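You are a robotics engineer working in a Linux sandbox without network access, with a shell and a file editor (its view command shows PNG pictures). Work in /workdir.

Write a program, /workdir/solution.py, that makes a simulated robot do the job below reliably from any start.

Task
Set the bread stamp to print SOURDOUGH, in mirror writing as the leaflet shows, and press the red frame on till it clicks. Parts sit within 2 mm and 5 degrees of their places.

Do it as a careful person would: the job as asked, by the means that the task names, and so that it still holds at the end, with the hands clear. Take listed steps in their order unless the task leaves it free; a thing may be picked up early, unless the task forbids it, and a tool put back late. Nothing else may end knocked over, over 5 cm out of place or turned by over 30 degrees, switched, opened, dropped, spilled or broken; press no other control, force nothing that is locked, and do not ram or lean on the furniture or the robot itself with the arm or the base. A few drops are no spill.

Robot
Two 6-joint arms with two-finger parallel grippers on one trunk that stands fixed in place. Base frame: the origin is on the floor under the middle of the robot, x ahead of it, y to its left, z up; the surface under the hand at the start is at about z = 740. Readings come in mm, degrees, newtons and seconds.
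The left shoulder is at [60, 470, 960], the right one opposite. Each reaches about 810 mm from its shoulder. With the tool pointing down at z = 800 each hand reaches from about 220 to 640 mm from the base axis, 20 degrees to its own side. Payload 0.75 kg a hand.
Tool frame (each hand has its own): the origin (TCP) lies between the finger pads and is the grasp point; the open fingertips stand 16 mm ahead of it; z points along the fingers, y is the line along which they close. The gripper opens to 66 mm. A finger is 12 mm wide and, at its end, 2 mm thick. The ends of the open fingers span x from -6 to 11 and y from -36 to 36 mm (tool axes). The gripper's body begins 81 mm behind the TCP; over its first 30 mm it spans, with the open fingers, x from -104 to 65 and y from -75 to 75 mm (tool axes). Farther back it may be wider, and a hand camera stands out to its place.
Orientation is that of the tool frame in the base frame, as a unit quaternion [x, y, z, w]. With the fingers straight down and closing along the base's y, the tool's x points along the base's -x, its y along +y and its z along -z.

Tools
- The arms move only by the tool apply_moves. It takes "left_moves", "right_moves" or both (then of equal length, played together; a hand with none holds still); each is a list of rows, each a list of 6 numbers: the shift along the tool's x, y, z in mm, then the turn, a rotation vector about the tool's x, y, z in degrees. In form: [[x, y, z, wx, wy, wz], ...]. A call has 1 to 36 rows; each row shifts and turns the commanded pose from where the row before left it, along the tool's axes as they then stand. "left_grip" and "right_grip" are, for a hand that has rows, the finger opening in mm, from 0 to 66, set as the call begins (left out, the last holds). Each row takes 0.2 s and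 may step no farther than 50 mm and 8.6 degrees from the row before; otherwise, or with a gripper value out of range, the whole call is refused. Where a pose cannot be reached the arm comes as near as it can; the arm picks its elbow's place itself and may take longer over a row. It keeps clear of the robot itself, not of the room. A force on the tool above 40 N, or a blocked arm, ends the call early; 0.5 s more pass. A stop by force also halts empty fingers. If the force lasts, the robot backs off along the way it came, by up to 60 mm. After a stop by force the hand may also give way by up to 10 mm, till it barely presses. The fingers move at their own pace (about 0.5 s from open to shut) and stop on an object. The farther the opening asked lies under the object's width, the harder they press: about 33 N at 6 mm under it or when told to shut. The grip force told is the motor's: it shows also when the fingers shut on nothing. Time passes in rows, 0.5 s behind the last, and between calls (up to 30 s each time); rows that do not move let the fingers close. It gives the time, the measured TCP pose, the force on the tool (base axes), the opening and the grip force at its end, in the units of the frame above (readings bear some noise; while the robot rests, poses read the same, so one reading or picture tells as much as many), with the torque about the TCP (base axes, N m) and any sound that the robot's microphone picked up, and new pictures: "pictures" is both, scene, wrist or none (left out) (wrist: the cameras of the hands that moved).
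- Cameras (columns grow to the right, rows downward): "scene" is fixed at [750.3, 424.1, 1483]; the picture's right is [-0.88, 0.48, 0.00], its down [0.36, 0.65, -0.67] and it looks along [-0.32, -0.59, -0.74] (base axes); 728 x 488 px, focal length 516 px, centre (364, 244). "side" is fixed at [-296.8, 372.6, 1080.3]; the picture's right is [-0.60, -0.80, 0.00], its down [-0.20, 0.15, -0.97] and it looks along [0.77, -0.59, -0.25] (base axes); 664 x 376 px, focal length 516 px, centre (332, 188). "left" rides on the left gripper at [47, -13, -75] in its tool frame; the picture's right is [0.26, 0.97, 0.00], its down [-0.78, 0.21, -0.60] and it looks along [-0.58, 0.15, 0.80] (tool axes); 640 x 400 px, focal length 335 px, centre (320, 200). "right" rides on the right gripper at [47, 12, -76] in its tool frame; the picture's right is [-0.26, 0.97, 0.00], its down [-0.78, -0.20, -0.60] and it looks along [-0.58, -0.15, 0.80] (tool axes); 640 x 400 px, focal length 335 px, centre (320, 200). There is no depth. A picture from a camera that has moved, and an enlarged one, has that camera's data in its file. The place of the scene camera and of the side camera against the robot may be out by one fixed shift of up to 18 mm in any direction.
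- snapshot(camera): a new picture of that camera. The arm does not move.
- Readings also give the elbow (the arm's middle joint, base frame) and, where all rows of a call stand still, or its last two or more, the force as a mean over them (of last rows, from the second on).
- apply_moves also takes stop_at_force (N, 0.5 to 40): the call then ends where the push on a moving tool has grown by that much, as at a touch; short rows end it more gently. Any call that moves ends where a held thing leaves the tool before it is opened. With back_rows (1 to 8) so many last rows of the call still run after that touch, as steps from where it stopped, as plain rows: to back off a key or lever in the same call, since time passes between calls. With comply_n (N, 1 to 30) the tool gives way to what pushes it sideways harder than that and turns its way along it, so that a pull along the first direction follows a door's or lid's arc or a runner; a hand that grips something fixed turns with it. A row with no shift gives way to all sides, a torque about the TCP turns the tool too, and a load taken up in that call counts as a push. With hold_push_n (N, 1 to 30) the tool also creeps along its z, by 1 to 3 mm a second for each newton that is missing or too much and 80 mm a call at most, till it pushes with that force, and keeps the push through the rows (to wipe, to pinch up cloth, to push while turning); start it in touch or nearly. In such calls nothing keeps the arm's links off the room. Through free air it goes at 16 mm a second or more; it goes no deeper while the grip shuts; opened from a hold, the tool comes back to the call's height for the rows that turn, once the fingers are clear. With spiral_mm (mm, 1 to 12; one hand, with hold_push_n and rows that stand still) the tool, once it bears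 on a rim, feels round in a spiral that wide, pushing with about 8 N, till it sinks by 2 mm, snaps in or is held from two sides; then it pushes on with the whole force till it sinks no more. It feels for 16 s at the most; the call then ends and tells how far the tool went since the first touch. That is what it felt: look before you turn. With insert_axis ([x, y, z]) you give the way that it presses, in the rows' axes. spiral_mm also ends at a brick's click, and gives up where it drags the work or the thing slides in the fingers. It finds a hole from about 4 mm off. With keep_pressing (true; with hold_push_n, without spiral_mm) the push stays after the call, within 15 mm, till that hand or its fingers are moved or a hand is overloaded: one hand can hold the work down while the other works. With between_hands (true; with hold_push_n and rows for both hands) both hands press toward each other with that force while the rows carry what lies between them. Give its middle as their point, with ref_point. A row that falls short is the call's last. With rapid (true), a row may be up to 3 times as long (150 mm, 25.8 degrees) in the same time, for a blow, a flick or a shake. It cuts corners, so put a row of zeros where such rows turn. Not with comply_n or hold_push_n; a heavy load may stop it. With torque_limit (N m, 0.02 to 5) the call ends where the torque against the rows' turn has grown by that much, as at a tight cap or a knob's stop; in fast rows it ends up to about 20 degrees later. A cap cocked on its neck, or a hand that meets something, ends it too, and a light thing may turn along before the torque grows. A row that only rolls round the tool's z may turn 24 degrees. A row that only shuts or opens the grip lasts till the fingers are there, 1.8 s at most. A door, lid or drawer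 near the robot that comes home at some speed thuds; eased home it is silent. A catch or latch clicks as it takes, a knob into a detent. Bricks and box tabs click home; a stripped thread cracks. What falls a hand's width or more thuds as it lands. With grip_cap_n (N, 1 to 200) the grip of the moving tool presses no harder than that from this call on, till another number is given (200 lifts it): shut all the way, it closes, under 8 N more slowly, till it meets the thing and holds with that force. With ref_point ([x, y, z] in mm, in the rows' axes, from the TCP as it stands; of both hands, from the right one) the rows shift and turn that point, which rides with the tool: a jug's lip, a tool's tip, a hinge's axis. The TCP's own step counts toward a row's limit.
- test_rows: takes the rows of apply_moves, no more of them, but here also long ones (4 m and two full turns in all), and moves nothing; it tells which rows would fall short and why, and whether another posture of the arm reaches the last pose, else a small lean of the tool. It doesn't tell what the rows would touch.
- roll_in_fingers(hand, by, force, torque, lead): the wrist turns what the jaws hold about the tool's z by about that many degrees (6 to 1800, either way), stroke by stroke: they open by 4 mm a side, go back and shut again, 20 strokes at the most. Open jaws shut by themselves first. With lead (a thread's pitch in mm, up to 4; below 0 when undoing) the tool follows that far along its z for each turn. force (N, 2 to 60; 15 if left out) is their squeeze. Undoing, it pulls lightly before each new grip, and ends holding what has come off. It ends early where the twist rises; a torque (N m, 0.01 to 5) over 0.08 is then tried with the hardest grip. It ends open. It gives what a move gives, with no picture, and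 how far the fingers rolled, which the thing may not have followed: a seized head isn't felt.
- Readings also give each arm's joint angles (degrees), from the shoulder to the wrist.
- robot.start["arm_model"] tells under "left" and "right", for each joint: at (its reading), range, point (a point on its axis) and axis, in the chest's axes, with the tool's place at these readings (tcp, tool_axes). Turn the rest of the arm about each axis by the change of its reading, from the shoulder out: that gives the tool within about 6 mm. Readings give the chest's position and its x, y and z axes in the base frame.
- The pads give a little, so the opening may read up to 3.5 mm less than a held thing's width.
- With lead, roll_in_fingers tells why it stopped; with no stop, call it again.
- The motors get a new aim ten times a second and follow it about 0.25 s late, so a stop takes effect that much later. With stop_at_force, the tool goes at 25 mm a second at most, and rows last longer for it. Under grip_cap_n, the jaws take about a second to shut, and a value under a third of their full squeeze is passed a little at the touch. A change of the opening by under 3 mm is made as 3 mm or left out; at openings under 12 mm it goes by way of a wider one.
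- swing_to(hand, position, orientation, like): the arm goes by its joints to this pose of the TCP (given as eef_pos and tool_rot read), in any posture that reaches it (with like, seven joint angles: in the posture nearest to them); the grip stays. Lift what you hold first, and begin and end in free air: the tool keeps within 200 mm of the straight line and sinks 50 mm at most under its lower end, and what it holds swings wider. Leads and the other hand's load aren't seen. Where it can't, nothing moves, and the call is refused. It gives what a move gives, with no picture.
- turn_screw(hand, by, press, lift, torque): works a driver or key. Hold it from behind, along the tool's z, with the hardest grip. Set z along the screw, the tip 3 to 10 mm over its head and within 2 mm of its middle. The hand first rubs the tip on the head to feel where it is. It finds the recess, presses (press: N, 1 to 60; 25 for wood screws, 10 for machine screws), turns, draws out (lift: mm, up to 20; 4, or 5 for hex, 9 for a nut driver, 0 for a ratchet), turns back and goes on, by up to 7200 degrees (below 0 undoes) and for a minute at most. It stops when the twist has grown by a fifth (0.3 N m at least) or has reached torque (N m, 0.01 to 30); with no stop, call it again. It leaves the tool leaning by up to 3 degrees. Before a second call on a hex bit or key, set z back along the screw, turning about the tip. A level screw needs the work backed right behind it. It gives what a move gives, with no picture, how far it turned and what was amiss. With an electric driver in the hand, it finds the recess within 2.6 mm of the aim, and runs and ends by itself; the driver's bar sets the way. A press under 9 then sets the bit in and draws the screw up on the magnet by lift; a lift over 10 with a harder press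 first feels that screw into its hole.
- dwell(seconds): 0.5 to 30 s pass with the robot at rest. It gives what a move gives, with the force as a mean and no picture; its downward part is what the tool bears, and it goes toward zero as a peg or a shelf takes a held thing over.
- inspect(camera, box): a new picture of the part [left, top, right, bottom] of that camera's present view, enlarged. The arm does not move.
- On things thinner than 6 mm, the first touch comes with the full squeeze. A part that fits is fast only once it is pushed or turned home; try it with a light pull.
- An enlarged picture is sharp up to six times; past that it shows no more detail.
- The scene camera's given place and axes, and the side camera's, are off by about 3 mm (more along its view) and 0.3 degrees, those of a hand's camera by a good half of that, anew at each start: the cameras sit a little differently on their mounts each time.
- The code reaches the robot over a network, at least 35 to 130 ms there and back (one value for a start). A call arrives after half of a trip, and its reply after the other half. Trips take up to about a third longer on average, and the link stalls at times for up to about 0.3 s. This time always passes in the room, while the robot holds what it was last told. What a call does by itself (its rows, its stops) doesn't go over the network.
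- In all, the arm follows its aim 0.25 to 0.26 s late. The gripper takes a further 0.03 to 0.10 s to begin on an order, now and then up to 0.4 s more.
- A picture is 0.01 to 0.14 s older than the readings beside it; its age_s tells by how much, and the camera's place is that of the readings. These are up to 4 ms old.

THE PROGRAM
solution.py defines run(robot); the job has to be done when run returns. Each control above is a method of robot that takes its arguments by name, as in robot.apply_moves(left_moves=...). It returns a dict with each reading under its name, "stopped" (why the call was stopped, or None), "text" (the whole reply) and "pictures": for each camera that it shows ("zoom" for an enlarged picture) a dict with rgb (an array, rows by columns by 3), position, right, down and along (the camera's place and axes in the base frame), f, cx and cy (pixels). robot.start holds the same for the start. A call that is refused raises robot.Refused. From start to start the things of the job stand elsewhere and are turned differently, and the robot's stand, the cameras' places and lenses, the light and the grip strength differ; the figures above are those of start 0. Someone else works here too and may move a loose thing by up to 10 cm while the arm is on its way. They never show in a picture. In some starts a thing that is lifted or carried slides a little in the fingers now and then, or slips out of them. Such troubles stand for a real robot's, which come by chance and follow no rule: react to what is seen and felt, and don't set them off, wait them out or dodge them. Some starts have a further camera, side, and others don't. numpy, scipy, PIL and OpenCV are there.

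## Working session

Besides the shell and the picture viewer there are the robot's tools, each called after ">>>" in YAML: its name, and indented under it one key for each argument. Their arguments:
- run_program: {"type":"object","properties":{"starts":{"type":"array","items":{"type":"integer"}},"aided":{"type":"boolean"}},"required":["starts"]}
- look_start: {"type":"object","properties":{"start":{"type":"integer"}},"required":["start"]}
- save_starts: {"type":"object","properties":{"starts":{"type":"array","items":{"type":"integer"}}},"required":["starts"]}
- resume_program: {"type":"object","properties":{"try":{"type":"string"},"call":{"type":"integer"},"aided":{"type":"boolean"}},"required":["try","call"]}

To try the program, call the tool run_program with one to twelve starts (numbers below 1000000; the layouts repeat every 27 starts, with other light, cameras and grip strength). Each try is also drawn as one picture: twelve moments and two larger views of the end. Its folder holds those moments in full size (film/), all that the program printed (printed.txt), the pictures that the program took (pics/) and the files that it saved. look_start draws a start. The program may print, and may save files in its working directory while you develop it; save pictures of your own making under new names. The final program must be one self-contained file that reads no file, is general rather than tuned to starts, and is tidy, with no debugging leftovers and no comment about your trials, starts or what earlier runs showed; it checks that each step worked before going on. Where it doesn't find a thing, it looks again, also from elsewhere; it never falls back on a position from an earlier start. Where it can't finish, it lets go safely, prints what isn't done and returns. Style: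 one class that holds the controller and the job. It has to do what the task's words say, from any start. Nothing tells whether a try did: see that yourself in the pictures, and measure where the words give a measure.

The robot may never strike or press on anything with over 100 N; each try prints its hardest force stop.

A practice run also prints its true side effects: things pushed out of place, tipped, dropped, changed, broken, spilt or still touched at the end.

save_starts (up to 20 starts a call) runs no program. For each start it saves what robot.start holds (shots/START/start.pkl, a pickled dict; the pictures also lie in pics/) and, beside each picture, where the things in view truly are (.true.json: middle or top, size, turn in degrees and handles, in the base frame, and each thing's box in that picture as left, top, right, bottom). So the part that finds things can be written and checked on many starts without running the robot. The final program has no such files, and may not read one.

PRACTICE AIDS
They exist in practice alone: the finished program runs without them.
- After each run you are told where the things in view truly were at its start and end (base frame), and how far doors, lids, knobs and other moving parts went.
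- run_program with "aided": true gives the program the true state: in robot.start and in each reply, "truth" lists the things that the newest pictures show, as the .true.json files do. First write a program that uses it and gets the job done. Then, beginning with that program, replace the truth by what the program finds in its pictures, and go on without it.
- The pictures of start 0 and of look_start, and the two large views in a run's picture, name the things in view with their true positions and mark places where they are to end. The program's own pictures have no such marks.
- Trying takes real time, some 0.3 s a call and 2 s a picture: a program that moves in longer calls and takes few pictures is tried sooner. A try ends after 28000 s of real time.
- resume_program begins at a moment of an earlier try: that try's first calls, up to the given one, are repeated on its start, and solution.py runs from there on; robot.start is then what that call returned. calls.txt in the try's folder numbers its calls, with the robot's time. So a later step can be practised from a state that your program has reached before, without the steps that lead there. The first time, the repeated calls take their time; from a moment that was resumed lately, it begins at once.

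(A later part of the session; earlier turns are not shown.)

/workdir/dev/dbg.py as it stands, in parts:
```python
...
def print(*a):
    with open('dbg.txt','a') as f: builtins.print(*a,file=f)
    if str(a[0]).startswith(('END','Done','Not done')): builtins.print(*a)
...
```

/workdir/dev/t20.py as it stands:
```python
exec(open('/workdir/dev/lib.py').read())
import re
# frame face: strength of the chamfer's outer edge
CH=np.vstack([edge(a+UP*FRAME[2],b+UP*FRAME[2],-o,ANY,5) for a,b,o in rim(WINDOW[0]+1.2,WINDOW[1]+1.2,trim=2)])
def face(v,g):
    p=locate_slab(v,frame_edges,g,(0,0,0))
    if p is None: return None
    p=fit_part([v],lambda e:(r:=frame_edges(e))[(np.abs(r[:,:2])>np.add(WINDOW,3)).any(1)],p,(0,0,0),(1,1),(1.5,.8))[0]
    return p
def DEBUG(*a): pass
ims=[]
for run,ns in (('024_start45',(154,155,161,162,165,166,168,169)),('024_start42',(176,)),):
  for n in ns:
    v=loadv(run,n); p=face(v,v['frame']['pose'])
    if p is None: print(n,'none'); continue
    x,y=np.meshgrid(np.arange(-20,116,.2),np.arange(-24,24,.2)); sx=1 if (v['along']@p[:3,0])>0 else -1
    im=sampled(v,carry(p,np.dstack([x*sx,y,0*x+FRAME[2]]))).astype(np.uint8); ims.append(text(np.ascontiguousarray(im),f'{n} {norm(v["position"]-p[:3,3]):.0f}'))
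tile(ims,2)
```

>>> run_program:
  starts: [47,48,49,50,51,52,53,54,55,56,57,58]

```text
start 47: the program ran to its end; ended at 568 s after 368 calls; force stops 0; side effects: none; picture: runs/027_start47/film.png
truly, at the start (base frame, mm): bread stamp block middle [467.0, -144.0, 758.0], turned -93.0 degrees; letter s block middle [382.0, -84.0, 753.0], turned -155.0 degrees; letter o block middle [407.0, -393.0, 753.0], turned -68.0 degrees; letter u block middle [397.0, -323.0, 753.0], turned 37.0 degrees; letter r block middle [325.0, 48.0, 753.0], turned 117.0 degrees; letter d block middle [338.0, -60.0, 753.0], turned -62.0 degrees; letter o block middle [448.0, 104.0, 753.0], turned 21.0 degrees; letter u block middle [385.0, -184.0, 753.0], turned -96.0 degrees; letter g block middle [303.0, -244.0, 753.0], turned -36.0 degrees; letter h block middle [584.0, -72.0, 753.0], turned 144.0 degrees; stamp frame middle [592.0, -259.0, 745.0], turned 94.0 degrees; thermometer middle [362.0, 205.0, 748.0], turned -82.0 degrees; letter e block middle [482.0, -335.0, 753.0], turned -98.0 degrees; letter y block middle [327.0, -155.0, 753.0], turned -85.0 degrees; green mailer right inner wall middle [402.0, 303.0, 741.0], turned to 0.0 degrees (shut 90.0, open 0.0); green mailer right wall top middle [402.0, 335.0, 741.0], turned to 0.0 degrees (shut 90.0, open 0.0)
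truly, at the end (base frame, mm): bread stamp block middle [467.0, -143.0, 758.0], turned -92.0 degrees; letter s block middle [464.0, -226.0, 774.0], turned 88.0 degrees; letter o block middle [465.0, -205.0, 774.0], turned 88.0 degrees; letter u block middle [465.0, -184.0, 774.0], turned -92.0 degrees; letter r block middle [466.0, -163.0, 774.0], turned -92.0 degrees; letter d block middle [467.0, -142.0, 774.0], turned -92.0 degrees; letter o block middle [468.0, -122.0, 774.0], turned -92.0 degrees; letter u block middle [469.0, -101.0, 774.0], turned -92.0 degrees; letter g block middle [470.0, -80.0, 774.0], turned -92.0 degrees; letter h block middle [470.0, -59.0, 774.0], turned 88.0 degrees; stamp frame middle [467.0, -143.0, 774.0], turned 88.0 degrees; green mailer right front ear middle [320.0, 376.0, 741.0], turned to -0.0 degrees (shut 90.0, open 0.0); green mailer front wall middle [319.0, 490.0, 741.0], turned to 0.0 degrees (shut 90.0, open 0.0); green mailer right outer wall middle [402.0, 367.0, 741.0], turned to -0.0 degrees (shut 90.0, open 0.0); green mailer middle [402.0, 490.0, 741.0], turned -90.0 degrees; green mailer right wall top middle [402.0, 335.0, 741.0], turned to 0.0 degrees (shut 90.0, open 0.0)
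truly, parts that move: green mailer right inner wall turns from 90 (shut) to 0 (open) degrees: 0 at the start, 0 to 0 on the way, 0 at the end; green mailer right wall top turns from 90 (shut) to 0 (open) degrees: 0 at the start, 0 to 0 on the way, 0 at the end; green mailer right front ear turns from 90 (shut) to 0 (open) degrees: -0 at the start, -0 to -0 on the way, -0 at the end; green mailer front wall turns from 90 (shut) to 0 (open) degrees: 0 at the start, 0 to 0 on the way, 0 at the end; green mailer right outer wall turns from 90 (shut) to 0 (open) degrees: -0 at the start, -0 to -0 on the way, -0 at the end
Done: the stamp prints SOURDOUGH, and the frame has clicked home.
END SOURDOUGH True True 568.2

start 48: the program ran to its end; ended at 664 s after 437 calls; force stops 0; side effects: none; picture: runs/027_start48/film.png
truly, at the start (base frame, mm): bread stamp block middle [498.0, -68.0, 758.0], turned -88.0 degrees; letter s block middle [408.0, 1.0, 753.0], turned 69.0 degrees; letter o block middle [415.0, -352.0, 753.0], turned -14.0 degrees; letter u block middle [297.0, -40.0, 753.0], turned 72.0 degrees; letter r block middle [415.0, -109.0, 753.0], turned -138.0 degrees; letter d block middle [579.0, -210.0, 753.0], turned 128.0 degrees; letter o block middle [472.0, 116.0, 753.0], turned -113.0 degrees; letter u block middle [378.0, 56.0, 753.0], turned 102.0 degrees; letter g block middle [302.0, -263.0, 753.0], turned 138.0 degrees; letter h block middle [410.0, -199.0, 753.0], turned 103.0 degrees; stamp frame middle [602.0, -43.0, 745.0], turned -104.0 degrees; letter e block middle [482.0, -285.0, 753.0], turned -98.0 degrees; letter y block middle [327.0, -105.0, 753.0], turned -85.0 degrees; thermometer middle [362.0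, 255.0, 748.0], turned -82.0 degrees; green mailer right inner wall middle [402.0, 353.0, 741.0], turned to 0.0 degrees (shut 90.0, open 0.0); salt box middle [537.0, 330.0, 748.0], turned -98.0 degrees
truly, at the end (base frame, mm): bread stamp block middle [494.0, -65.0, 758.0], turned -88.0 degrees; letter s block middle [496.0, -148.0, 774.0], turned -88.0 degrees; letter o block middle [496.0, -128.0, 774.0], turned -88.0 degrees; letter u block middle [495.0, -107.0, 774.0], turned -88.0 degrees; letter r block middle [494.0, -85.0, 774.0], turned -88.0 degrees; letter d block middle [494.0, -65.0, 774.0], turned -88.0 degrees; letter o block middle [493.0, -44.0, 774.0], turned -88.0 degrees; letter u block middle [492.0, -23.0, 774.0], turned -88.0 degrees; letter g block middle [492.0, -2.0, 774.0], turned -88.0 degrees; letter h block middle [491.0, 19.0, 774.0], turned 92.0 degrees; stamp frame middle [494.0, -65.0, 774.0], turned 92.0 degrees; green mailer right front ear middle [320.0, 426.0, 741.0], turned to -0.0 degrees (shut 90.0, open 0.0); green mailer right outer wall middle [402.0, 417.0, 741.0], turned to -0.0 degrees (shut 90.0, open 0.0); green mailer right wall top middle [402.0, 385.0, 741.0], turned to 0.0 degrees (shut 90.0, open 0.0); green mailer right inner wall middle [402.0, 353.0, 741.0], turned to 0.0 degrees (shut 90.0, open 0.0); green mailer front wall middle [319.0, 540.0, 741.0], turned to 0.0 degrees (shut 90.0, open 0.0)
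truly, parts that move: green mailer right inner wall turns from 90 (shut) to 0 (open) degrees: 0 at the start, 0 to 0 on the way, 0 at the end; green mailer right front ear turns from 90 (shut) to 0 (open) degrees: -0 at the start, -0 to -0 on the way, -0 at the end; green mailer right outer wall turns from 90 (shut) to 0 (open) degrees: -0 at the start, -0 to -0 on the way, -0 at the end; green mailer right wall top turns from 90 (shut) to 0 (open) degrees: 0 at the start, 0 to 0 on the way, 0 at the end; green mailer front wall turns from 90 (shut) to 0 (open) degrees: 0 at the start, 0 to 0 on the way, 0 at the end
Done: the stamp prints SOURDOUGH, and the frame has clicked home.
END SOURDOUGH True True 663.5

start 49: the program ran to its end; ended at 623 s after 398 calls; force stops 0; side effects: none; picture: runs/027_start49/film.png
truly, at the start (base frame, mm): bread stamp block middle [495.0, -120.0, 758.0], turned -70.0 degrees; letter s block middle [573.0, 75.0, 753.0], turned -161.0 degrees; letter o block middle [400.0, -359.0, 753.0], turned 36.0 degrees; letter u block middle [377.0, -286.0, 753.0], turned 180.0 degrees; letter r block middle [380.0, -193.0, 753.0], turned 69.0 degrees; letter d block middle [608.0, 0.0, 753.0], turned 25.0 degrees; letter o block middle [420.0, 169.0, 753.0], turned -84.0 degrees; letter u block middle [330.0, -159.0, 753.0], turned 178.0 degrees; letter g block middle [308.0, -250.0, 753.0], turned 25.0 degrees; letter h block middle [356.0, -59.0, 753.0], turned -35.0 degrees; stamp frame middle [607.0, -268.0, 745.0], turned 88.0 degrees; letter y block middle [327.0, -105.0, 753.0], turned -85.0 degrees; letter e block middle [482.0, -285.0, 753.0], turned -98.0 degrees; thermometer middle [362.0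, 255.0, 748.0], turned -82.0 degrees
truly, at the end (base frame, mm): bread stamp block middle [495.0, -116.0, 758.0], turned -70.0 degrees; letter s block middle [524.0, -194.0, 774.0], turned 110.0 degrees; letter o block middle [517.0, -175.0, 774.0], turned -69.0 degrees; letter u block middle [510.0, -155.0, 774.0], turned -69.0 degrees; letter r block middle [502.0, -136.0, 774.0], turned -70.0 degrees; letter d block middle [495.0, -116.0, 774.0], turned -70.0 degrees; letter o block middle [488.0, -97.0, 774.0], turned 110.0 degrees; letter u block middle [480.0, -77.0, 774.0], turned -70.0 degrees; letter g block middle [473.0, -57.0, 774.0], turned -70.0 degrees; letter h block middle [466.0, -37.0, 774.0], turned -70.0 degrees; stamp frame middle [495.0, -116.0, 774.0], turned 110.0 degrees; green mailer right front ear middle [320.0, 426.0, 741.0], turned to -0.0 degrees (shut 90.0, open 0.0); green mailer right outer wall middle [402.0, 417.0, 741.0], turned to -0.0 degrees (shut 90.0, open 0.0); green mailer right wall top middle [402.0, 385.0, 741.0], turned to 0.0 degrees (shut 90.0, open 0.0); green mailer right inner wall middle [402.0, 353.0, 741.0], turned to 0.0 degrees (shut 90.0, open 0.0); green mailer front wall middle [319.0, 540.0, 741.0], turned to 0.0 degrees (shut 90.0, open 0.0)
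truly, parts that move: green mailer right front ear turns from 90 (shut) to 0 (open) degrees: -0 at the start, -0 to -0 on the way, -0 at the end; green mailer right outer wall turns from 90 (shut) to 0 (open) degrees: -0 at the start, -0 to -0 on the way, -0 at the end; green mailer right wall top turns from 90 (shut) to 0 (open) degrees: 0 at the start, 0 to 0 on the way, 0 at the end; green mailer right inner wall turns from 90 (shut) to 0 (open) degrees: 0 at the start, 0 to 0 on the way, 0 at the end; green mailer front wall turns from 90 (shut) to 0 (open) degrees: 0 at the start, 0 to 0 on the way, 0 at the end
Done: the stamp prints SOURDOUGH, and the frame has clicked home.
END SOURDOUGH True True 623.1

start 50: the program ran to its end; ended at 621 s after 411 calls; force stops 0; side effects: none; picture: runs/027_start50/film.png
truly, at the start (base frame, mm): bread stamp block middle [503.0, -160.0, 758.0], turned 74.0 degrees; letter s block middle [628.0, -54.0, 753.0], turned 106.0 degrees; letter o block middle [484.0, -334.0, 753.0], turned 63.0 degrees; letter u block middle [429.0, -388.0, 753.0], turned -31.0 degrees; letter r block middle [592.0, 66.0, 753.0], turned 156.0 degrees; letter d block middle [363.0, -299.0, 753.0], turned 165.0 degrees; letter o block middle [454.0, -9.0, 753.0], turned -137.0 degrees; letter u block middle [387.0, -208.0, 753.0], turned -17.0 degrees; letter g block middle [371.0, -75.0, 753.0], turned 67.0 degrees; letter h block middle [520.0, 64.0, 753.0], turned 153.0 degrees; stamp frame middle [609.0, -262.0, 745.0], turned -92.0 degrees; thermometer middle [412.0, 205.0, 748.0], turned -82.0 degrees; letter e block middle [532.0, -335.0, 753.0], turned -98.0 degrees; letter y block middle [377.0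, -155.0, 753.0], turned -85.0 degrees; green mailer right inner wall middle [452.0, 303.0, 741.0], turned to 0.0 degrees (shut 90.0, open 0.0); green mailer right wall top middle [452.0, 335.0, 741.0], turned to 0.0 degrees (shut 90.0, open 0.0)
truly, at the end (base frame, mm): bread stamp block middle [506.0, -157.0, 758.0], turned 73.0 degrees; letter s block middle [481.0, -237.0, 774.0], turned -107.0 degrees; letter o block middle [487.0, -217.0, 774.0], turned -107.0 degrees; letter u block middle [518.0, -117.0, 774.0], turned -107.0 degrees; letter r block middle [500.0, -177.0, 774.0], turned -107.0 degrees; letter d block middle [506.0, -157.0, 774.0], turned -107.0 degrees; letter o block middle [512.0, -137.0, 774.0], turned -107.0 degrees; letter u block middle [494.0, -197.0, 774.0], turned -107.0 degrees; letter g block middle [524.0, -97.0, 774.0], turned -107.0 degrees; letter h block middle [531.0, -76.0, 774.0], turned 73.0 degrees; stamp frame middle [506.0, -157.0, 774.0], turned -107.0 degrees; green mailer right front ear middle [370.0, 376.0, 741.0], turned to -0.0 degrees (shut 90.0, open 0.0); green mailer right outer wall middle [452.0, 367.0, 741.0], turned to -0.0 degrees (shut 90.0, open 0.0); green mailer middle [452.0, 490.0, 741.0], turned -90.0 degrees; green mailer right wall top middle [452.0, 335.0, 741.0], turned to 0.0 degrees (shut 90.0, open 0.0); green mailer right inner wall middle [452.0, 303.0, 741.0], turned to 0.0 degrees (shut 90.0, open 0.0)
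truly, parts that move: green mailer right inner wall turns from 90 (shut) to 0 (open) degrees: 0 at the start, 0 to 0 on the way, 0 at the end; green mailer right wall top turns from 90 (shut) to 0 (open) degrees: 0 at the start, 0 to 0 on the way, 0 at the end; green mailer right front ear turns from 90 (shut) to 0 (open) degrees: -0 at the start, -0 to -0 on the way, -0 at the end; green mailer front wall turns from 90 (shut) to 0 (open) degrees: 0 at the start, 0 to 0 on the way, 0 at the end; green mailer right outer wall turns from 90 (shut) to 0 (open) degrees: -0 at the start, -0 to -0 on the way, -0 at the end
Done: the stamp prints SOURDOUGH, and the frame has clicked home.
END SOURDOUGH True True 620.6

start 51: the program ran to its end; ended at 639 s after 391 calls; force stops 0; side effects: none; picture: runs/027_start51/film.png
truly, at the start (base frame, mm): bread stamp block middle [417.0, -170.0, 758.0], turned -89.0 degrees; letter s block middle [323.0, -27.0, 753.0], turned -55.0 degrees; letter o block middle [325.0, 21.0, 753.0], turned 122.0 degrees; letter u block middle [524.0, -290.0, 753.0], turned -153.0 degrees; letter r block middle [398.0, 109.0, 753.0], turned -51.0 degrees; letter d block middle [262.0, -271.0, 753.0], turned 113.0 degrees; letter o block middle [268.0, 136.0, 753.0], turned 88.0 degrees; letter u block middle [342.0, -96.0, 753.0], turned -179.0 degrees; letter g block middle [473.0, -201.0, 753.0], turned 168.0 degrees; letter h block middle [310.0, 98.0, 753.0], turned 117.0 degrees; stamp frame middle [509.0, -18.0, 745.0], turned 91.0 degrees; letter y block middle [277.0, -155.0, 753.0], turned -85.0 degrees; letter e block middle [432.0, -335.0, 753.0], turned -98.0 degrees; thermometer middle [312.0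, 205.0, 748.0], turned -82.0 degrees; green mailer right inner wall middle [352.0, 303.0, 741.0], turned to 0.0 degrees (shut 90.0, open 0.0); green mailer right wall top middle [352.0, 335.0, 741.0], turned to 0.0 degrees (shut 90.0, open 0.0)
truly, at the end (base frame, mm): bread stamp block middle [422.0, -169.0, 758.0], turned -90.0 degrees; letter s block middle [422.0, -253.0, 774.0], turned 90.0 degrees; letter o block middle [422.0, -232.0, 774.0], turned -90.0 degrees; letter u block middle [422.0, -211.0, 774.0], turned -90.0 degrees; letter r block middle [422.0, -190.0, 774.0], turned -90.0 degrees; letter d block middle [422.0, -169.0, 774.0], turned -90.0 degrees; letter o block middle [422.0, -148.0, 774.0], turned -90.0 degrees; letter u block middle [422.0, -127.0, 774.0], turned -90.0 degrees; letter g block middle [422.0, -106.0, 774.0], turned -90.0 degrees; letter h block middle [422.0, -85.0, 774.0], turned 90.0 degrees; stamp frame middle [422.0, -169.0, 774.0], turned 90.0 degrees; green mailer right outer wall middle [352.0, 367.0, 741.0], turned to -0.0 degrees (shut 90.0, open 0.0); green mailer middle [352.0, 490.0, 741.0], turned -90.0 degrees; green mailer right front ear middle [270.0, 376.0, 741.0], turned to -0.0 degrees (shut 90.0, open 0.0); green mailer right wall top middle [352.0, 335.0, 741.0], turned to 0.0 degrees (shut 90.0, open 0.0); letter e block middle [432.0, -335.0, 753.0], turned -98.0 degrees
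truly, parts that move: green mailer right inner wall turns from 90 (shut) to 0 (open) degrees: 0 at the start, 0 to 0 on the way, 0 at the end; green mailer right wall top turns from 90 (shut) to 0 (open) degrees: 0 at the start, 0 to 0 on the way, 0 at the end; green mailer right outer wall turns from 90 (shut) to 0 (open) degrees: -0 at the start, -0 to -0 on the way, -0 at the end; green mailer right front ear turns from 90 (shut) to 0 (open) degrees: -0 at the start, -0 to -0 on the way, -0 at the end; green mailer front wall turns from 90 (shut) to 0 (open) degrees: 0 at the start, 0 to 0 on the way, 0 at the end; green mailer right lid wing turns from 90 (shut) to 0 (open) degrees: 0 at the start, 0 to 0 on the way, 0 at the end; green mailer right back ear turns from 90 (shut) to 0 (open) degrees: 0 at the start, 0 to 0 on the way, 0 at the end
Done: the stamp prints SOURDOUGH, and the frame has clicked home.
END SOURDOUGH True True 638.5

start 52: the program ran to its end; ended at 551 s after 376 calls; force stops 0; side effects: none; picture: runs/027_start52/film.png
truly, at the start (base frame, mm): bread stamp block middle [411.0, -114.0, 758.0], turned -96.0 degrees; letter s block middle [274.0, -216.0, 753.0], turned -142.0 degrees; letter o block middle [278.0, 89.0, 753.0], turned 144.0 degrees; letter u block middle [267.0, -330.0, 753.0], turned 87.0 degrees; letter r block middle [309.0, -263.0, 753.0], turned -78.0 degrees; letter d block middle [558.0, -290.0, 753.0], turned 24.0 degrees; letter o block middle [325.0, -124.0, 753.0], turned 136.0 degrees; letter u block middle [404.0, 72.0, 753.0], turned 99.0 degrees; letter g block middle [314.0, -14.0, 753.0], turned -88.0 degrees; letter h block middle [278.0, 27.0, 753.0], turned 23.0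 degrees; stamp frame middle [533.0, -4.0, 745.0], turned -85.0 degrees; letter e block middle [432.0, -335.0, 753.0], turned -98.0 degrees; thermometer middle [312.0, 205.0, 748.0], turned -82.0 degrees; letter y block middle [277.0, -155.0, 753.0], turned -85.0 degrees; green mailer right inner wall middle [352.0, 303.0, 741.0], turned to 0.0 degrees (shut 90.0, open 0.0); salt box middle [487.0, 280.0, 748.0], turned -98.0 degrees
truly, at the end (base frame, mm): bread stamp block middle [410.0, -113.0, 758.0], turned -96.0 degrees; letter s block middle [401.0, -196.0, 774.0], turned 84.0 degrees; letter o block middle [412.0, -92.0, 774.0], turned -96.0 degrees; letter u block middle [406.0, -154.0, 774.0], turned -96.0 degrees; letter r block middle [408.0, -133.0, 774.0], turned -96.0 degrees; letter d block middle [410.0, -113.0, 774.0], turned -96.0 degrees; letter o block middle [403.0, -175.0, 774.0], turned 84.0 degrees; letter u block middle [415.0, -71.0, 774.0], turned -96.0 degrees; letter g block middle [417.0, -50.0, 774.0], turned -96.0 degrees; letter h block middle [419.0, -29.0, 774.0], turned -96.0 degrees; stamp frame middle [410.0, -113.0, 774.0], turned -96.0 degrees; green mailer right outer wall middle [352.0, 367.0, 741.0], turned to -0.0 degrees (shut 90.0, open 0.0); green mailer right front ear middle [270.0, 376.0, 741.0], turned to -0.0 degrees (shut 90.0, open 0.0); green mailer middle [352.0, 490.0, 741.0], turned -90.0 degrees; green mailer right wall top middle [352.0, 335.0, 741.0], turned to 0.0 degrees (shut 90.0, open 0.0); letter e block middle [432.0, -335.0, 753.0], turned -98.0 degrees
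truly, parts that move: green mailer right inner wall turns from 90 (shut) to 0 (open) degrees: 0 at the start, 0 to 0 on the way, 0 at the end; green mailer right outer wall turns from 90 (shut) to 0 (open) degrees: -0 at the start, -0 to -0 on the way, -0 at the end; green mailer right front ear turns from 90 (shut) to 0 (open) degrees: -0 at the start, -0 to -0 on the way, -0 at the end; green mailer right wall top turns from 90 (shut) to 0 (open) degrees: 0 at the start, 0 to 0 on the way, 0 at the end; green mailer right back ear turns from 90 (shut) to 0 (open) degrees: 0 at the start, 0 to 0 on the way, 0 at the end
Done: the stamp prints SOURDOUGH, and the frame has clicked home.
END SOURDOUGH True True 550.8

start 53: the program ran to its end; ended at 609 s after 388 calls; force stops 0; side effects: none; picture: runs/027_start53/film.png
truly, at the start (base frame, mm): bread stamp block middle [436.0, -165.0, 758.0], turned -85.0 degrees; letter s block middle [366.0, -36.0, 753.0], turned -142.0 degrees; letter o block middle [451.0, 89.0, 753.0], turned 25.0 degrees; letter u block middle [363.0, -163.0, 753.0], turned 158.0 degrees; letter r block middle [601.0, -74.0, 753.0], turned 59.0 degrees; letter d block middle [290.0, -6.0, 753.0], turned 53.0 degrees; letter o block middle [346.0, 41.0, 753.0], turned -92.0 degrees; letter u block middle [286.0, 49.0, 753.0], turned -54.0 degrees; letter g block middle [351.0, -227.0, 753.0], turned 1.0 degrees; letter h block middle [479.0, 34.0, 753.0], turned 18.0 degrees; stamp frame middle [522.0, -157.0, 745.0], turned -88.0 degrees; thermometer middle [312.0, 205.0, 748.0], turned -82.0 degrees; letter y block middle [277.0, -155.0, 753.0], turned -85.0 degrees; letter e block middle [432.0, -335.0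, 753.0], turned -98.0 degrees; green mailer right inner wall middle [352.0, 303.0, 741.0], turned to 0.0 degrees (shut 90.0, open 0.0); salt box middle [487.0, 280.0, 748.0], turned -98.0 degrees
truly, at the end (base frame, mm): bread stamp block middle [438.0, -164.0, 758.0], turned -85.0 degrees; letter s block middle [445.0, -247.0, 774.0], turned 95.0 degrees; letter o block middle [436.0, -143.0, 774.0], turned 95.0 degrees; letter u block middle [441.0, -205.0, 774.0], turned -85.0 degrees; letter r block middle [440.0, -185.0, 774.0], turned -85.0 degrees; letter d block middle [438.0, -164.0, 774.0], turned -85.0 degrees; letter o block middle [443.0, -226.0, 774.0], turned 95.0 degrees; letter u block middle [435.0, -122.0, 774.0], turned -85.0 degrees; letter g block middle [433.0, -101.0, 774.0], turned -85.0 degrees; letter h block middle [431.0, -80.0, 774.0], turned -85.0 degrees; stamp frame middle [438.0, -164.0, 774.0], turned -85.0 degrees; letter e block middle [432.0, -335.0, 753.0], turned -98.0 degrees; thermometer middle [312.0, 205.0, 748.0], turned -82.0 degrees; salt box middle [487.0, 280.0, 748.0], turned -98.0 degrees; letter y block middle [277.0, -155.0, 753.0], turned -85.0 degrees
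truly, parts that move: green mailer right inner wall turns from 90 (shut) to 0 (open) degrees: 0 at the start, 0 to 0 on the way, 0 at the end; green mailer right outer wall turns from 90 (shut) to 0 (open) degrees: -0 at the start, -0 to -0 on the way, -0 at the end; green mailer right front ear turns from 90 (shut) to 0 (open) degrees: -0 at the start, -0 to -0 on the way, -0 at the end; green mailer right wall top turns from 90 (shut) to 0 (open) degrees: 0 at the start, 0 to 0 on the way, 0 at the end; green mailer front wall turns from 90 (shut) to 0 (open) degrees: 0 at the start, 0 to 0 on the way, 0 at the end; green mailer right back ear turns from 90 (shut) to 0 (open) degrees: 0 at the start, 0 to 0 on the way, 0 at the end; green mailer right lid wing turns from 90 (shut) to 0 (open) degrees: 0 at the start, 0 to 0 on the way, 0 at the end
Done: the stamp prints SOURDOUGH, and the frame has clicked home.
END SOURDOUGH True True 609.4

start 54: the program ran to its end; ended at 627 s after 391 calls; force stops 0; side effects: none; picture: runs/027_start54/film.png
truly, at the start (base frame, mm): bread stamp block middle [479.0, -119.0, 758.0], turned -93.0 degrees; letter s block middle [495.0, 133.0, 753.0], turned -174.0 degrees; letter o block middle [345.0, -208.0, 753.0], turned 108.0 degrees; letter u block middle [320.0, -19.0, 753.0], turned 71.0 degrees; letter r block middle [412.0, -144.0, 753.0], turned 164.0 degrees; letter d block middle [557.0, 60.0, 753.0], turned -113.0 degrees; letter o block middle [380.0, -54.0, 753.0], turned 1.0 degrees; letter u block middle [419.0, -296.0, 753.0], turned 148.0 degrees; letter g block middle [306.0, -257.0, 753.0], turned -142.0 degrees; letter h block middle [384.0, 194.0, 753.0], turned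 -45.0 degrees; stamp frame middle [599.0, -123.0, 745.0], turned -94.0 degrees; letter e block middle [482.0, -285.0, 753.0], turned -98.0 degrees; letter y block middle [327.0, -105.0, 753.0], turned -85.0 degrees; thermometer middle [362.0, 255.0, 748.0], turned -82.0 degrees
truly, at the end (base frame, mm): bread stamp block middle [481.0, -114.0, 758.0], turned -94.0 degrees; letter s block middle [476.0, -198.0, 774.0], turned 86.0 degrees; letter o block middle [477.0, -177.0, 774.0], turned -94.0 degrees; letter u block middle [483.0, -72.0, 774.0], turned -93.0 degrees; letter r block middle [479.0, -135.0, 774.0], turned -94.0 degrees; letter d block middle [481.0, -114.0, 774.0], turned -94.0 degrees; letter o block middle [482.0, -93.0, 774.0], turned -94.0 degrees; letter u block middle [478.0, -156.0, 774.0], turned -94.0 degrees; letter g block middle [485.0, -51.0, 774.0], turned -94.0 degrees; letter h block middle [486.0, -30.0, 774.0], turned 86.0 degrees; stamp frame middle [481.0, -114.0, 774.0], turned -94.0 degrees; green mailer right outer wall middle [402.0, 417.0, 741.0], turned to -0.0 degrees (shut 90.0, open 0.0); green mailer right wall top middle [402.0, 385.0, 741.0], turned to 0.0 degrees (shut 90.0, open 0.0); green mailer right inner wall middle [402.0, 353.0, 741.0], turned to 0.0 degrees (shut 90.0, open 0.0); green mailer front wall middle [319.0, 540.0, 741.0], turned to 0.0 degrees (shut 90.0, open 0.0); green mailer middle [402.0, 540.0, 741.0], turned -90.0 degrees
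truly, parts that move: green mailer right front ear turns from 90 (shut) to 0 (open) degrees: -0 at the start, -0 to -0 on the way, -0 at the end; green mailer right outer wall turns from 90 (shut) to 0 (open) degrees: -0 at the start, -0 to -0 on the way, -0 at the end; green mailer right wall top turns from 90 (shut) to 0 (open) degrees: 0 at the start, 0 to 0 on the way, 0 at the end; green mailer right inner wall turns from 90 (shut) to 0 (open) degrees: 0 at the start, 0 to 0 on the way, 0 at the end; green mailer front wall turns from 90 (shut) to 0 (open) degrees: 0 at the start, 0 to 0 on the way, 0 at the end; green mailer right back ear turns from 90 (shut) to 0 (open) degrees: 0 at the start, 0 to 0 on the way, 0 at the end
Done: the stamp prints SOURDOUGH, and the frame has clicked home.
END SOURDOUGH True True 627.3

start 55: the program ran to its end; ended at 586 s after 393 calls; force stops 0; side effects: none; picture: runs/027_start55/film.png
truly, at the start (base frame, mm): bread stamp block middle [464.0, -76.0, 758.0], turned -82.0 degrees; letter s block middle [411.0, 140.0, 753.0], turned 134.0 degrees; letter o block middle [328.0, 22.0, 753.0], turned 71.0 degrees; letter u block middle [349.0, -196.0, 753.0], turned 144.0 degrees; letter r block middle [287.0, -273.0, 753.0], turned 95.0 degrees; letter d block middle [284.0, 94.0, 753.0], turned -55.0 degrees; letter o block middle [370.0, -96.0, 753.0], turned 100.0 degrees; letter u block middle [299.0, -59.0, 753.0], turned 91.0 degrees; letter g block middle [281.0, -363.0, 753.0], turned 159.0 degrees; letter h block middle [358.0, 145.0, 753.0], turned -82.0 degrees; stamp frame middle [571.0, -141.0, 745.0], turned -95.0 degrees; letter y block middle [277.0, -105.0, 753.0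], turned -85.0 degrees; letter e block middle [432.0, -285.0, 753.0], turned -98.0 degrees; thermometer middle [312.0, 255.0, 748.0], turned -82.0 degrees; green mailer right inner wall middle [352.0, 353.0, 741.0], turned to 0.0 degrees (shut 90.0, open 0.0); salt box middle [487.0, 330.0, 748.0], turned -98.0 degrees
truly, at the end (base frame, mm): bread stamp block middle [466.0, -74.0, 758.0], turned -82.0 degrees; letter s block middle [478.0, -158.0, 774.0], turned -82.0 degrees; letter o block middle [463.0, -54.0, 774.0], turned 98.0 degrees; letter u block middle [472.0, -116.0, 774.0], turned -82.0 degrees; letter r block middle [469.0, -95.0, 774.0], turned -82.0 degrees; letter d block middle [466.0, -75.0, 774.0], turned -82.0 degrees; letter o block middle [475.0, -137.0, 774.0], turned -81.0 degrees; letter u block middle [460.0, -33.0, 774.0], turned -82.0 degrees; letter g block middle [457.0, -12.0, 774.0], turned -82.0 degrees; letter h block middle [454.0, 9.0, 774.0], turned 99.0 degrees; stamp frame middle [466.0, -74.0, 774.0], turned -82.0 degrees; green mailer right outer wall middle [352.0, 417.0, 741.0], turned to -0.0 degrees (shut 90.0, open 0.0); green mailer right wall top middle [352.0, 385.0, 741.0], turned to 0.0 degrees (shut 90.0, open 0.0); green mailer right front ear middle [270.0, 426.0, 741.0], turned to -0.0 degrees (shut 90.0, open 0.0); green mailer right inner wall middle [352.0, 353.0, 741.0], turned to 0.0 degrees (shut 90.0, open 0.0); green mailer right back ear middle [433.0, 426.0, 741.0], turned to 0.0 degrees (shut 90.0, open 0.0)
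truly, parts that move: green mailer right inner wall turns from 90 (shut) to 0 (open) degrees: 0 at the start, 0 to 0 on the way, 0 at the end; green mailer right outer wall turns from 90 (shut) to 0 (open) degrees: -0 at the start, -0 to -0 on the way, -0 at the end; green mailer right wall top turns from 90 (shut) to 0 (open) degrees: 0 at the start, 0 to 0 on the way, 0 at the end; green mailer right front ear turns from 90 (shut) to 0 (open) degrees: -0 at the start, -0 to -0 on the way, -0 at the end; green mailer right back ear turns from 90 (shut) to 0 (open) degrees: 0 at the start, 0 to 0 on the way, 0 at the end
Done: the stamp prints SOURDOUGH, and the frame has clicked home.
END SOURDOUGH True True 585.7

start 56: the program ran to its end; ended at 625 s after 384 calls; force stops 0; side effects: none; picture: runs/027_start56/film.png
truly, at the start (base frame, mm): bread stamp block middle [443.0, -134.0, 758.0], turned -90.0 degrees; letter s block middle [414.0, 160.0, 753.0], turned -102.0 degrees; letter o block middle [363.0, -234.0, 753.0], turned -176.0 degrees; letter u block middle [386.0, -288.0, 753.0], turned -135.0 degrees; letter r block middle [430.0, 110.0, 753.0], turned 128.0 degrees; letter d block middle [330.0, -170.0, 753.0], turned 157.0 degrees; letter o block middle [346.0, -34.0, 753.0], turned 133.0 degrees; letter u block middle [330.0, -305.0, 753.0], turned 105.0 degrees; letter g block middle [376.0, -92.0, 753.0], turned 12.0 degrees; letter h block middle [320.0, 62.0, 753.0], turned -129.0 degrees; stamp frame middle [532.0, -40.0, 745.0], turned 86.0 degrees; letter y block middle [327.0, -105.0, 753.0], turned -85.0 degrees; letter e block middle [482.0, -285.0, 753.0], turned -98.0 degrees; thermometer middle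 [362.0, 255.0, 748.0], turned -82.0 degrees; green mailer right inner wall middle [401.0, 354.0, 741.0], turned to 0.0 degrees (shut 90.0, open 0.0); green mailer right wall top middle [401.0, 385.0, 741.0], turned to 0.0 degrees (shut 90.0, open 0.0)
truly, at the end (base frame, mm): bread stamp block middle [444.0, -130.0, 758.0], turned -91.0 degrees; letter s block middle [443.0, -214.0, 774.0], turned 89.0 degrees; letter o block middle [444.0, -109.0, 774.0], turned 89.0 degrees; letter u block middle [443.0, -172.0, 774.0], turned -91.0 degrees; letter r block middle [443.0, -151.0, 774.0], turned -91.0 degrees; letter d block middle [444.0, -130.0, 774.0], turned -91.0 degrees; letter o block middle [443.0, -193.0, 774.0], turned -91.0 degrees; letter u block middle [444.0, -88.0, 774.0], turned -91.0 degrees; letter g block middle [445.0, -67.0, 774.0], turned -91.0 degrees; letter h block middle [445.0, -46.0, 774.0], turned -91.0 degrees; stamp frame middle [444.0, -130.0, 774.0], turned 89.0 degrees; green mailer right outer wall middle [401.0, 418.0, 741.0], turned to -0.0 degrees (shut 90.0, open 0.0); green mailer right wall top middle [401.0, 385.0, 741.0], turned to 0.0 degrees (shut 90.0, open 0.0); green mailer right inner wall middle [401.0, 354.0, 741.0], turned to 0.0 degrees (shut 90.0, open 0.0); green mailer front wall middle [319.0, 540.0, 741.0], turned to 0.0 degrees (shut 90.0, open 0.0); green mailer middle [401.0, 540.0, 741.0], turned -90.0 degrees
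truly, parts that move: green mailer right inner wall turns from 90 (shut) to 0 (open) degrees: 0 at the start, 0 to 0 on the way, 0 at the end; green mailer right wall top turns from 90 (shut) to 0 (open) degrees: 0 at the start, 0 to 0 on the way, 0 at the end; green mailer right front ear turns from 90 (shut) to 0 (open) degrees: -0 at the start, -0 to -0 on the way, -0 at the end; green mailer right outer wall turns from 90 (shut) to 0 (open) degrees: -0 at the start, -0 to -0 on the way, -0 at the end; green mailer front wall turns from 90 (shut) to 0 (open) degrees: 0 at the start, 0 to 0 on the way, 0 at the end
Done: the stamp prints SOURDOUGH, and the frame has clicked home.
END SOURDOUGH True True 625.1

start 57: the program ran to its end; ended at 564 s after 385 calls; force stops 1, the hardest at 40 N; side effects: none; picture: runs/027_start57/film.png
truly, at the start (base frame, mm): bread stamp block middle [508.0, -173.0, 758.0], turned -79.0 degrees; letter s block middle [361.0, -274.0, 753.0], turned -150.0 degrees; letter o block middle [407.0, 60.0, 753.0], turned -149.0 degrees; letter u block middle [321.0, -174.0, 753.0], turned -25.0 degrees; letter r block middle [370.0, -87.0, 753.0], turned -77.0 degrees; letter d block middle [553.0, -443.0, 753.0], turned -24.0 degrees; letter o block middle [532.0, 16.0, 753.0], turned 37.0 degrees; letter u block middle [458.0, 81.0, 753.0], turned -136.0 degrees; letter g block middle [375.0, -323.0, 753.0], turned -141.0 degrees; letter h block middle [428.0, -151.0, 753.0], turned -65.0 degrees; stamp frame middle [619.0, -63.0, 745.0], turned -96.0 degrees; letter y block middle [377.0, -155.0, 753.0], turned -85.0 degrees; thermometer middle [412.0, 205.0, 748.0], turned -82.0 degrees; letter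 e block middle [532.0, -335.0, 753.0], turned -98.0 degrees; green mailer right inner wall middle [452.0, 303.0, 741.0], turned to 0.0 degrees (shut 90.0, open 0.0); green mailer right wall top middle [452.0, 335.0, 741.0], turned to 0.0 degrees (shut 90.0, open 0.0)
truly, at the end (base frame, mm): bread stamp block middle [513.0, -170.0, 758.0], turned -80.0 degrees; letter s block middle [528.0, -253.0, 774.0], turned 100.0 degrees; letter o block middle [524.0, -232.0, 774.0], turned -80.0 degrees; letter u block middle [520.0, -211.0, 774.0], turned -80.0 degrees; letter r block middle [517.0, -191.0, 774.0], turned -80.0 degrees; letter d block middle [513.0, -171.0, 774.0], turned -80.0 degrees; letter o block middle [509.0, -150.0, 774.0], turned 100.0 degrees; letter u block middle [506.0, -129.0, 774.0], turned -80.0 degrees; letter g block middle [502.0, -108.0, 774.0], turned -80.0 degrees; letter h block middle [498.0, -88.0, 774.0], turned -80.0 degrees; stamp frame middle [513.0, -170.0, 774.0], turned -80.0 degrees; green mailer right front ear middle [370.0, 376.0, 741.0], turned to -0.0 degrees (shut 90.0, open 0.0); green mailer front wall middle [369.0, 490.0, 741.0], turned to 0.0 degrees (shut 90.0, open 0.0); green mailer right outer wall middle [452.0, 367.0, 741.0], turned to -0.0 degrees (shut 90.0, open 0.0); green mailer middle [452.0, 490.0, 741.0], turned -90.0 degrees; green mailer right wall top middle [452.0, 335.0, 741.0], turned to 0.0 degrees (shut 90.0, open 0.0)
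truly, parts that move: green mailer right inner wall turns from 90 (shut) to 0 (open) degrees: 0 at the start, 0 to 0 on the way, 0 at the end; green mailer right wall top turns from 90 (shut) to 0 (open) degrees: 0 at the start, 0 to 0 on the way, 0 at the end; green mailer right front ear turns from 90 (shut) to 0 (open) degrees: -0 at the start, -0 to -0 on the way, -0 at the end; green mailer front wall turns from 90 (shut) to 0 (open) degrees: 0 at the start, 0 to 0 on the way, 0 at the end; green mailer right outer wall turns from 90 (shut) to 0 (open) degrees: -0 at the start, -0 to -0 on the way, -0 at the end; green mailer right back ear turns from 90 (shut) to 0 (open) degrees: 0 at the start, 0 to 0 on the way, 0 at the end
Done: the stamp prints SOURDOUGH, and the frame has clicked home.
END SOURDOUGH True True 563.6

start 58: the program ran to its end; ended at 539 s after 373 calls; force stops 0; side effects: none; picture: runs/027_start58/film.png
truly, at the start (base frame, mm): bread stamp block middle [503.0, -235.0, 758.0], turned -78.0 degrees; letter s block middle [450.0, 40.0, 753.0], turned -38.0 degrees; letter o block middle [366.0, 16.0, 753.0], turned -2.0 degrees; letter u block middle [383.0, -452.0, 753.0], turned -94.0 degrees; letter r block middle [291.0, -160.0, 753.0], turned 90.0 degrees; letter d block middle [396.0, -291.0, 753.0], turned -144.0 degrees; letter o block middle [517.0, -12.0, 753.0], turned 31.0 degrees; letter u block middle [358.0, -112.0, 753.0], turned -11.0 degrees; letter g block middle [304.0, -265.0, 753.0], turned -109.0 degrees; letter h block middle [388.0, -153.0, 753.0], turned -92.0 degrees; stamp frame middle [602.0, -130.0, 745.0], turned -91.0 degrees; letter y block middle [327.0, -205.0,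 753.0], turned -85.0 degrees; letter e block middle [482.0, -385.0, 753.0], turned -98.0 degrees; thermometer middle [362.0, 155.0, 748.0], turned -82.0 degrees; green mailer right inner wall middle [402.0, 253.0, 741.0], turned to 0.0 degrees (shut 90.0, open 0.0); green mailer right wall top middle [402.0, 285.0, 741.0], turned to 0.0 degrees (shut 90.0, open 0.0)
truly, at the end (base frame, mm): bread stamp block middle [505.0, -232.0, 758.0], turned -77.0 degrees; letter s block middle [523.0, -313.0, 774.0], turned 103.0 degrees; letter o block middle [518.0, -293.0, 774.0], turned -77.0 degrees; letter u block middle [496.0, -191.0, 774.0], turned -77.0 degrees; letter r block middle [509.0, -252.0, 774.0], turned -78.0 degrees; letter d block middle [505.0, -232.0, 774.0], turned -78.0 degrees; letter o block middle [500.0, -211.0, 774.0], turned 103.0 degrees; letter u block middle [514.0, -273.0, 774.0], turned -77.0 degrees; letter g block middle [491.0, -170.0, 774.0], turned -77.0 degrees; letter h block middle [487.0, -149.0, 774.0], turned 103.0 degrees; stamp frame middle [505.0, -232.0, 774.0], turned -77.0 degrees; green mailer front wall middle [319.0, 440.0, 741.0], turned to 0.0 degrees (shut 90.0, open 0.0); green mailer middle [402.0, 440.0, 741.0], turned -90.0 degrees; green mailer right front ear middle [320.0, 326.0, 741.0], turned to -0.0 degrees (shut 90.0, open 0.0); green mailer right outer wall middle [402.0, 317.0, 741.0], turned to -0.0 degrees (shut 90.0, open 0.0); letter e block middle [482.0, -385.0, 753.0], turned -98.0 degrees
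truly, parts that move: green mailer right inner wall turns from 90 (shut) to 0 (open) degrees: 0 at the start, 0 to 0 on the way, 0 at the end; green mailer right wall top turns from 90 (shut) to 0 (open) degrees: 0 at the start, 0 to 0 on the way, 0 at the end; green mailer front wall turns from 90 (shut) to 0 (open) degrees: 0 at the start, 0 to 0 on the way, 0 at the end; green mailer right front ear turns from 90 (shut) to 0 (open) degrees: -0 at the start, -0 to -0 on the way, -0 at the end; green mailer right outer wall turns from 90 (shut) to 0 (open) degrees: -0 at the start, -0 to -0 on the way, -0 at the end
Done: the stamp prints SOURDOUGH, and the frame has clicked home.
END SOURDOUGH True True 539.3
```

```bash
cd /workdir && ls runs/027_start47 | grep -v -E "^(v|ck)[0-9]" ; grep -H -E "Setback|HEARD" runs/027*/dbg.txt | cut -c1-230
```

```text
calls.txt
dbg.txt
film
film.png
log.pkl
ov.pkl
pics
printed.txt
solution.py
runs/027_start47/dbg.txt:HEARD 362 ['heard: snap'] None {}
runs/027_start48/dbg.txt:HEARD 431 ['heard: snap'] None {}
runs/027_start49/dbg.txt:HEARD 392 ['heard: snap'] None {}
runs/027_start50/dbg.txt:Setback: the U is not where it was
runs/027_start50/dbg.txt:HEARD 405 ['heard: snap'] None {}
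runs/027_start51/dbg.txt:HEARD 385 ['heard: snap'] None {}
runs/027_start52/dbg.txt:HEARD 370 ['heard: snap'] None {}
runs/027_start53/dbg.txt:Setback: the H is not where it was
runs/027_start53/dbg.txt:HEARD 382 ['heard: snap'] None {}
runs/027_start54/dbg.txt:Setback: the U is not where it was
runs/027_start54/dbg.txt:HEARD 385 ['heard: snap'] None {}
runs/027_start55/dbg.txt:HEARD 387 ['heard: snap'] None {}
runs/027_start56/dbg.txt:Setback: the O is not where it was
runs/027_start56/dbg.txt:HEARD 378 ['heard: snap'] None {}
runs/027_start57/dbg.txt:HEARD 379 ['heard: snap'] stopped in row 6 (right hand): the force on the tool passed its limit at 40 N (the readings are from after the stop); the commanded pose is now the measured one {}
runs/027_start58/dbg.txt:HEARD 367 ['heard: snap'] None {}
```

```bash
cd /workdir && python3 dev/t20.py; python3 -c "
from PIL import Image; print(Image.open('/tmp/a.png').size)"
```

```text
(1360, 1200)
```

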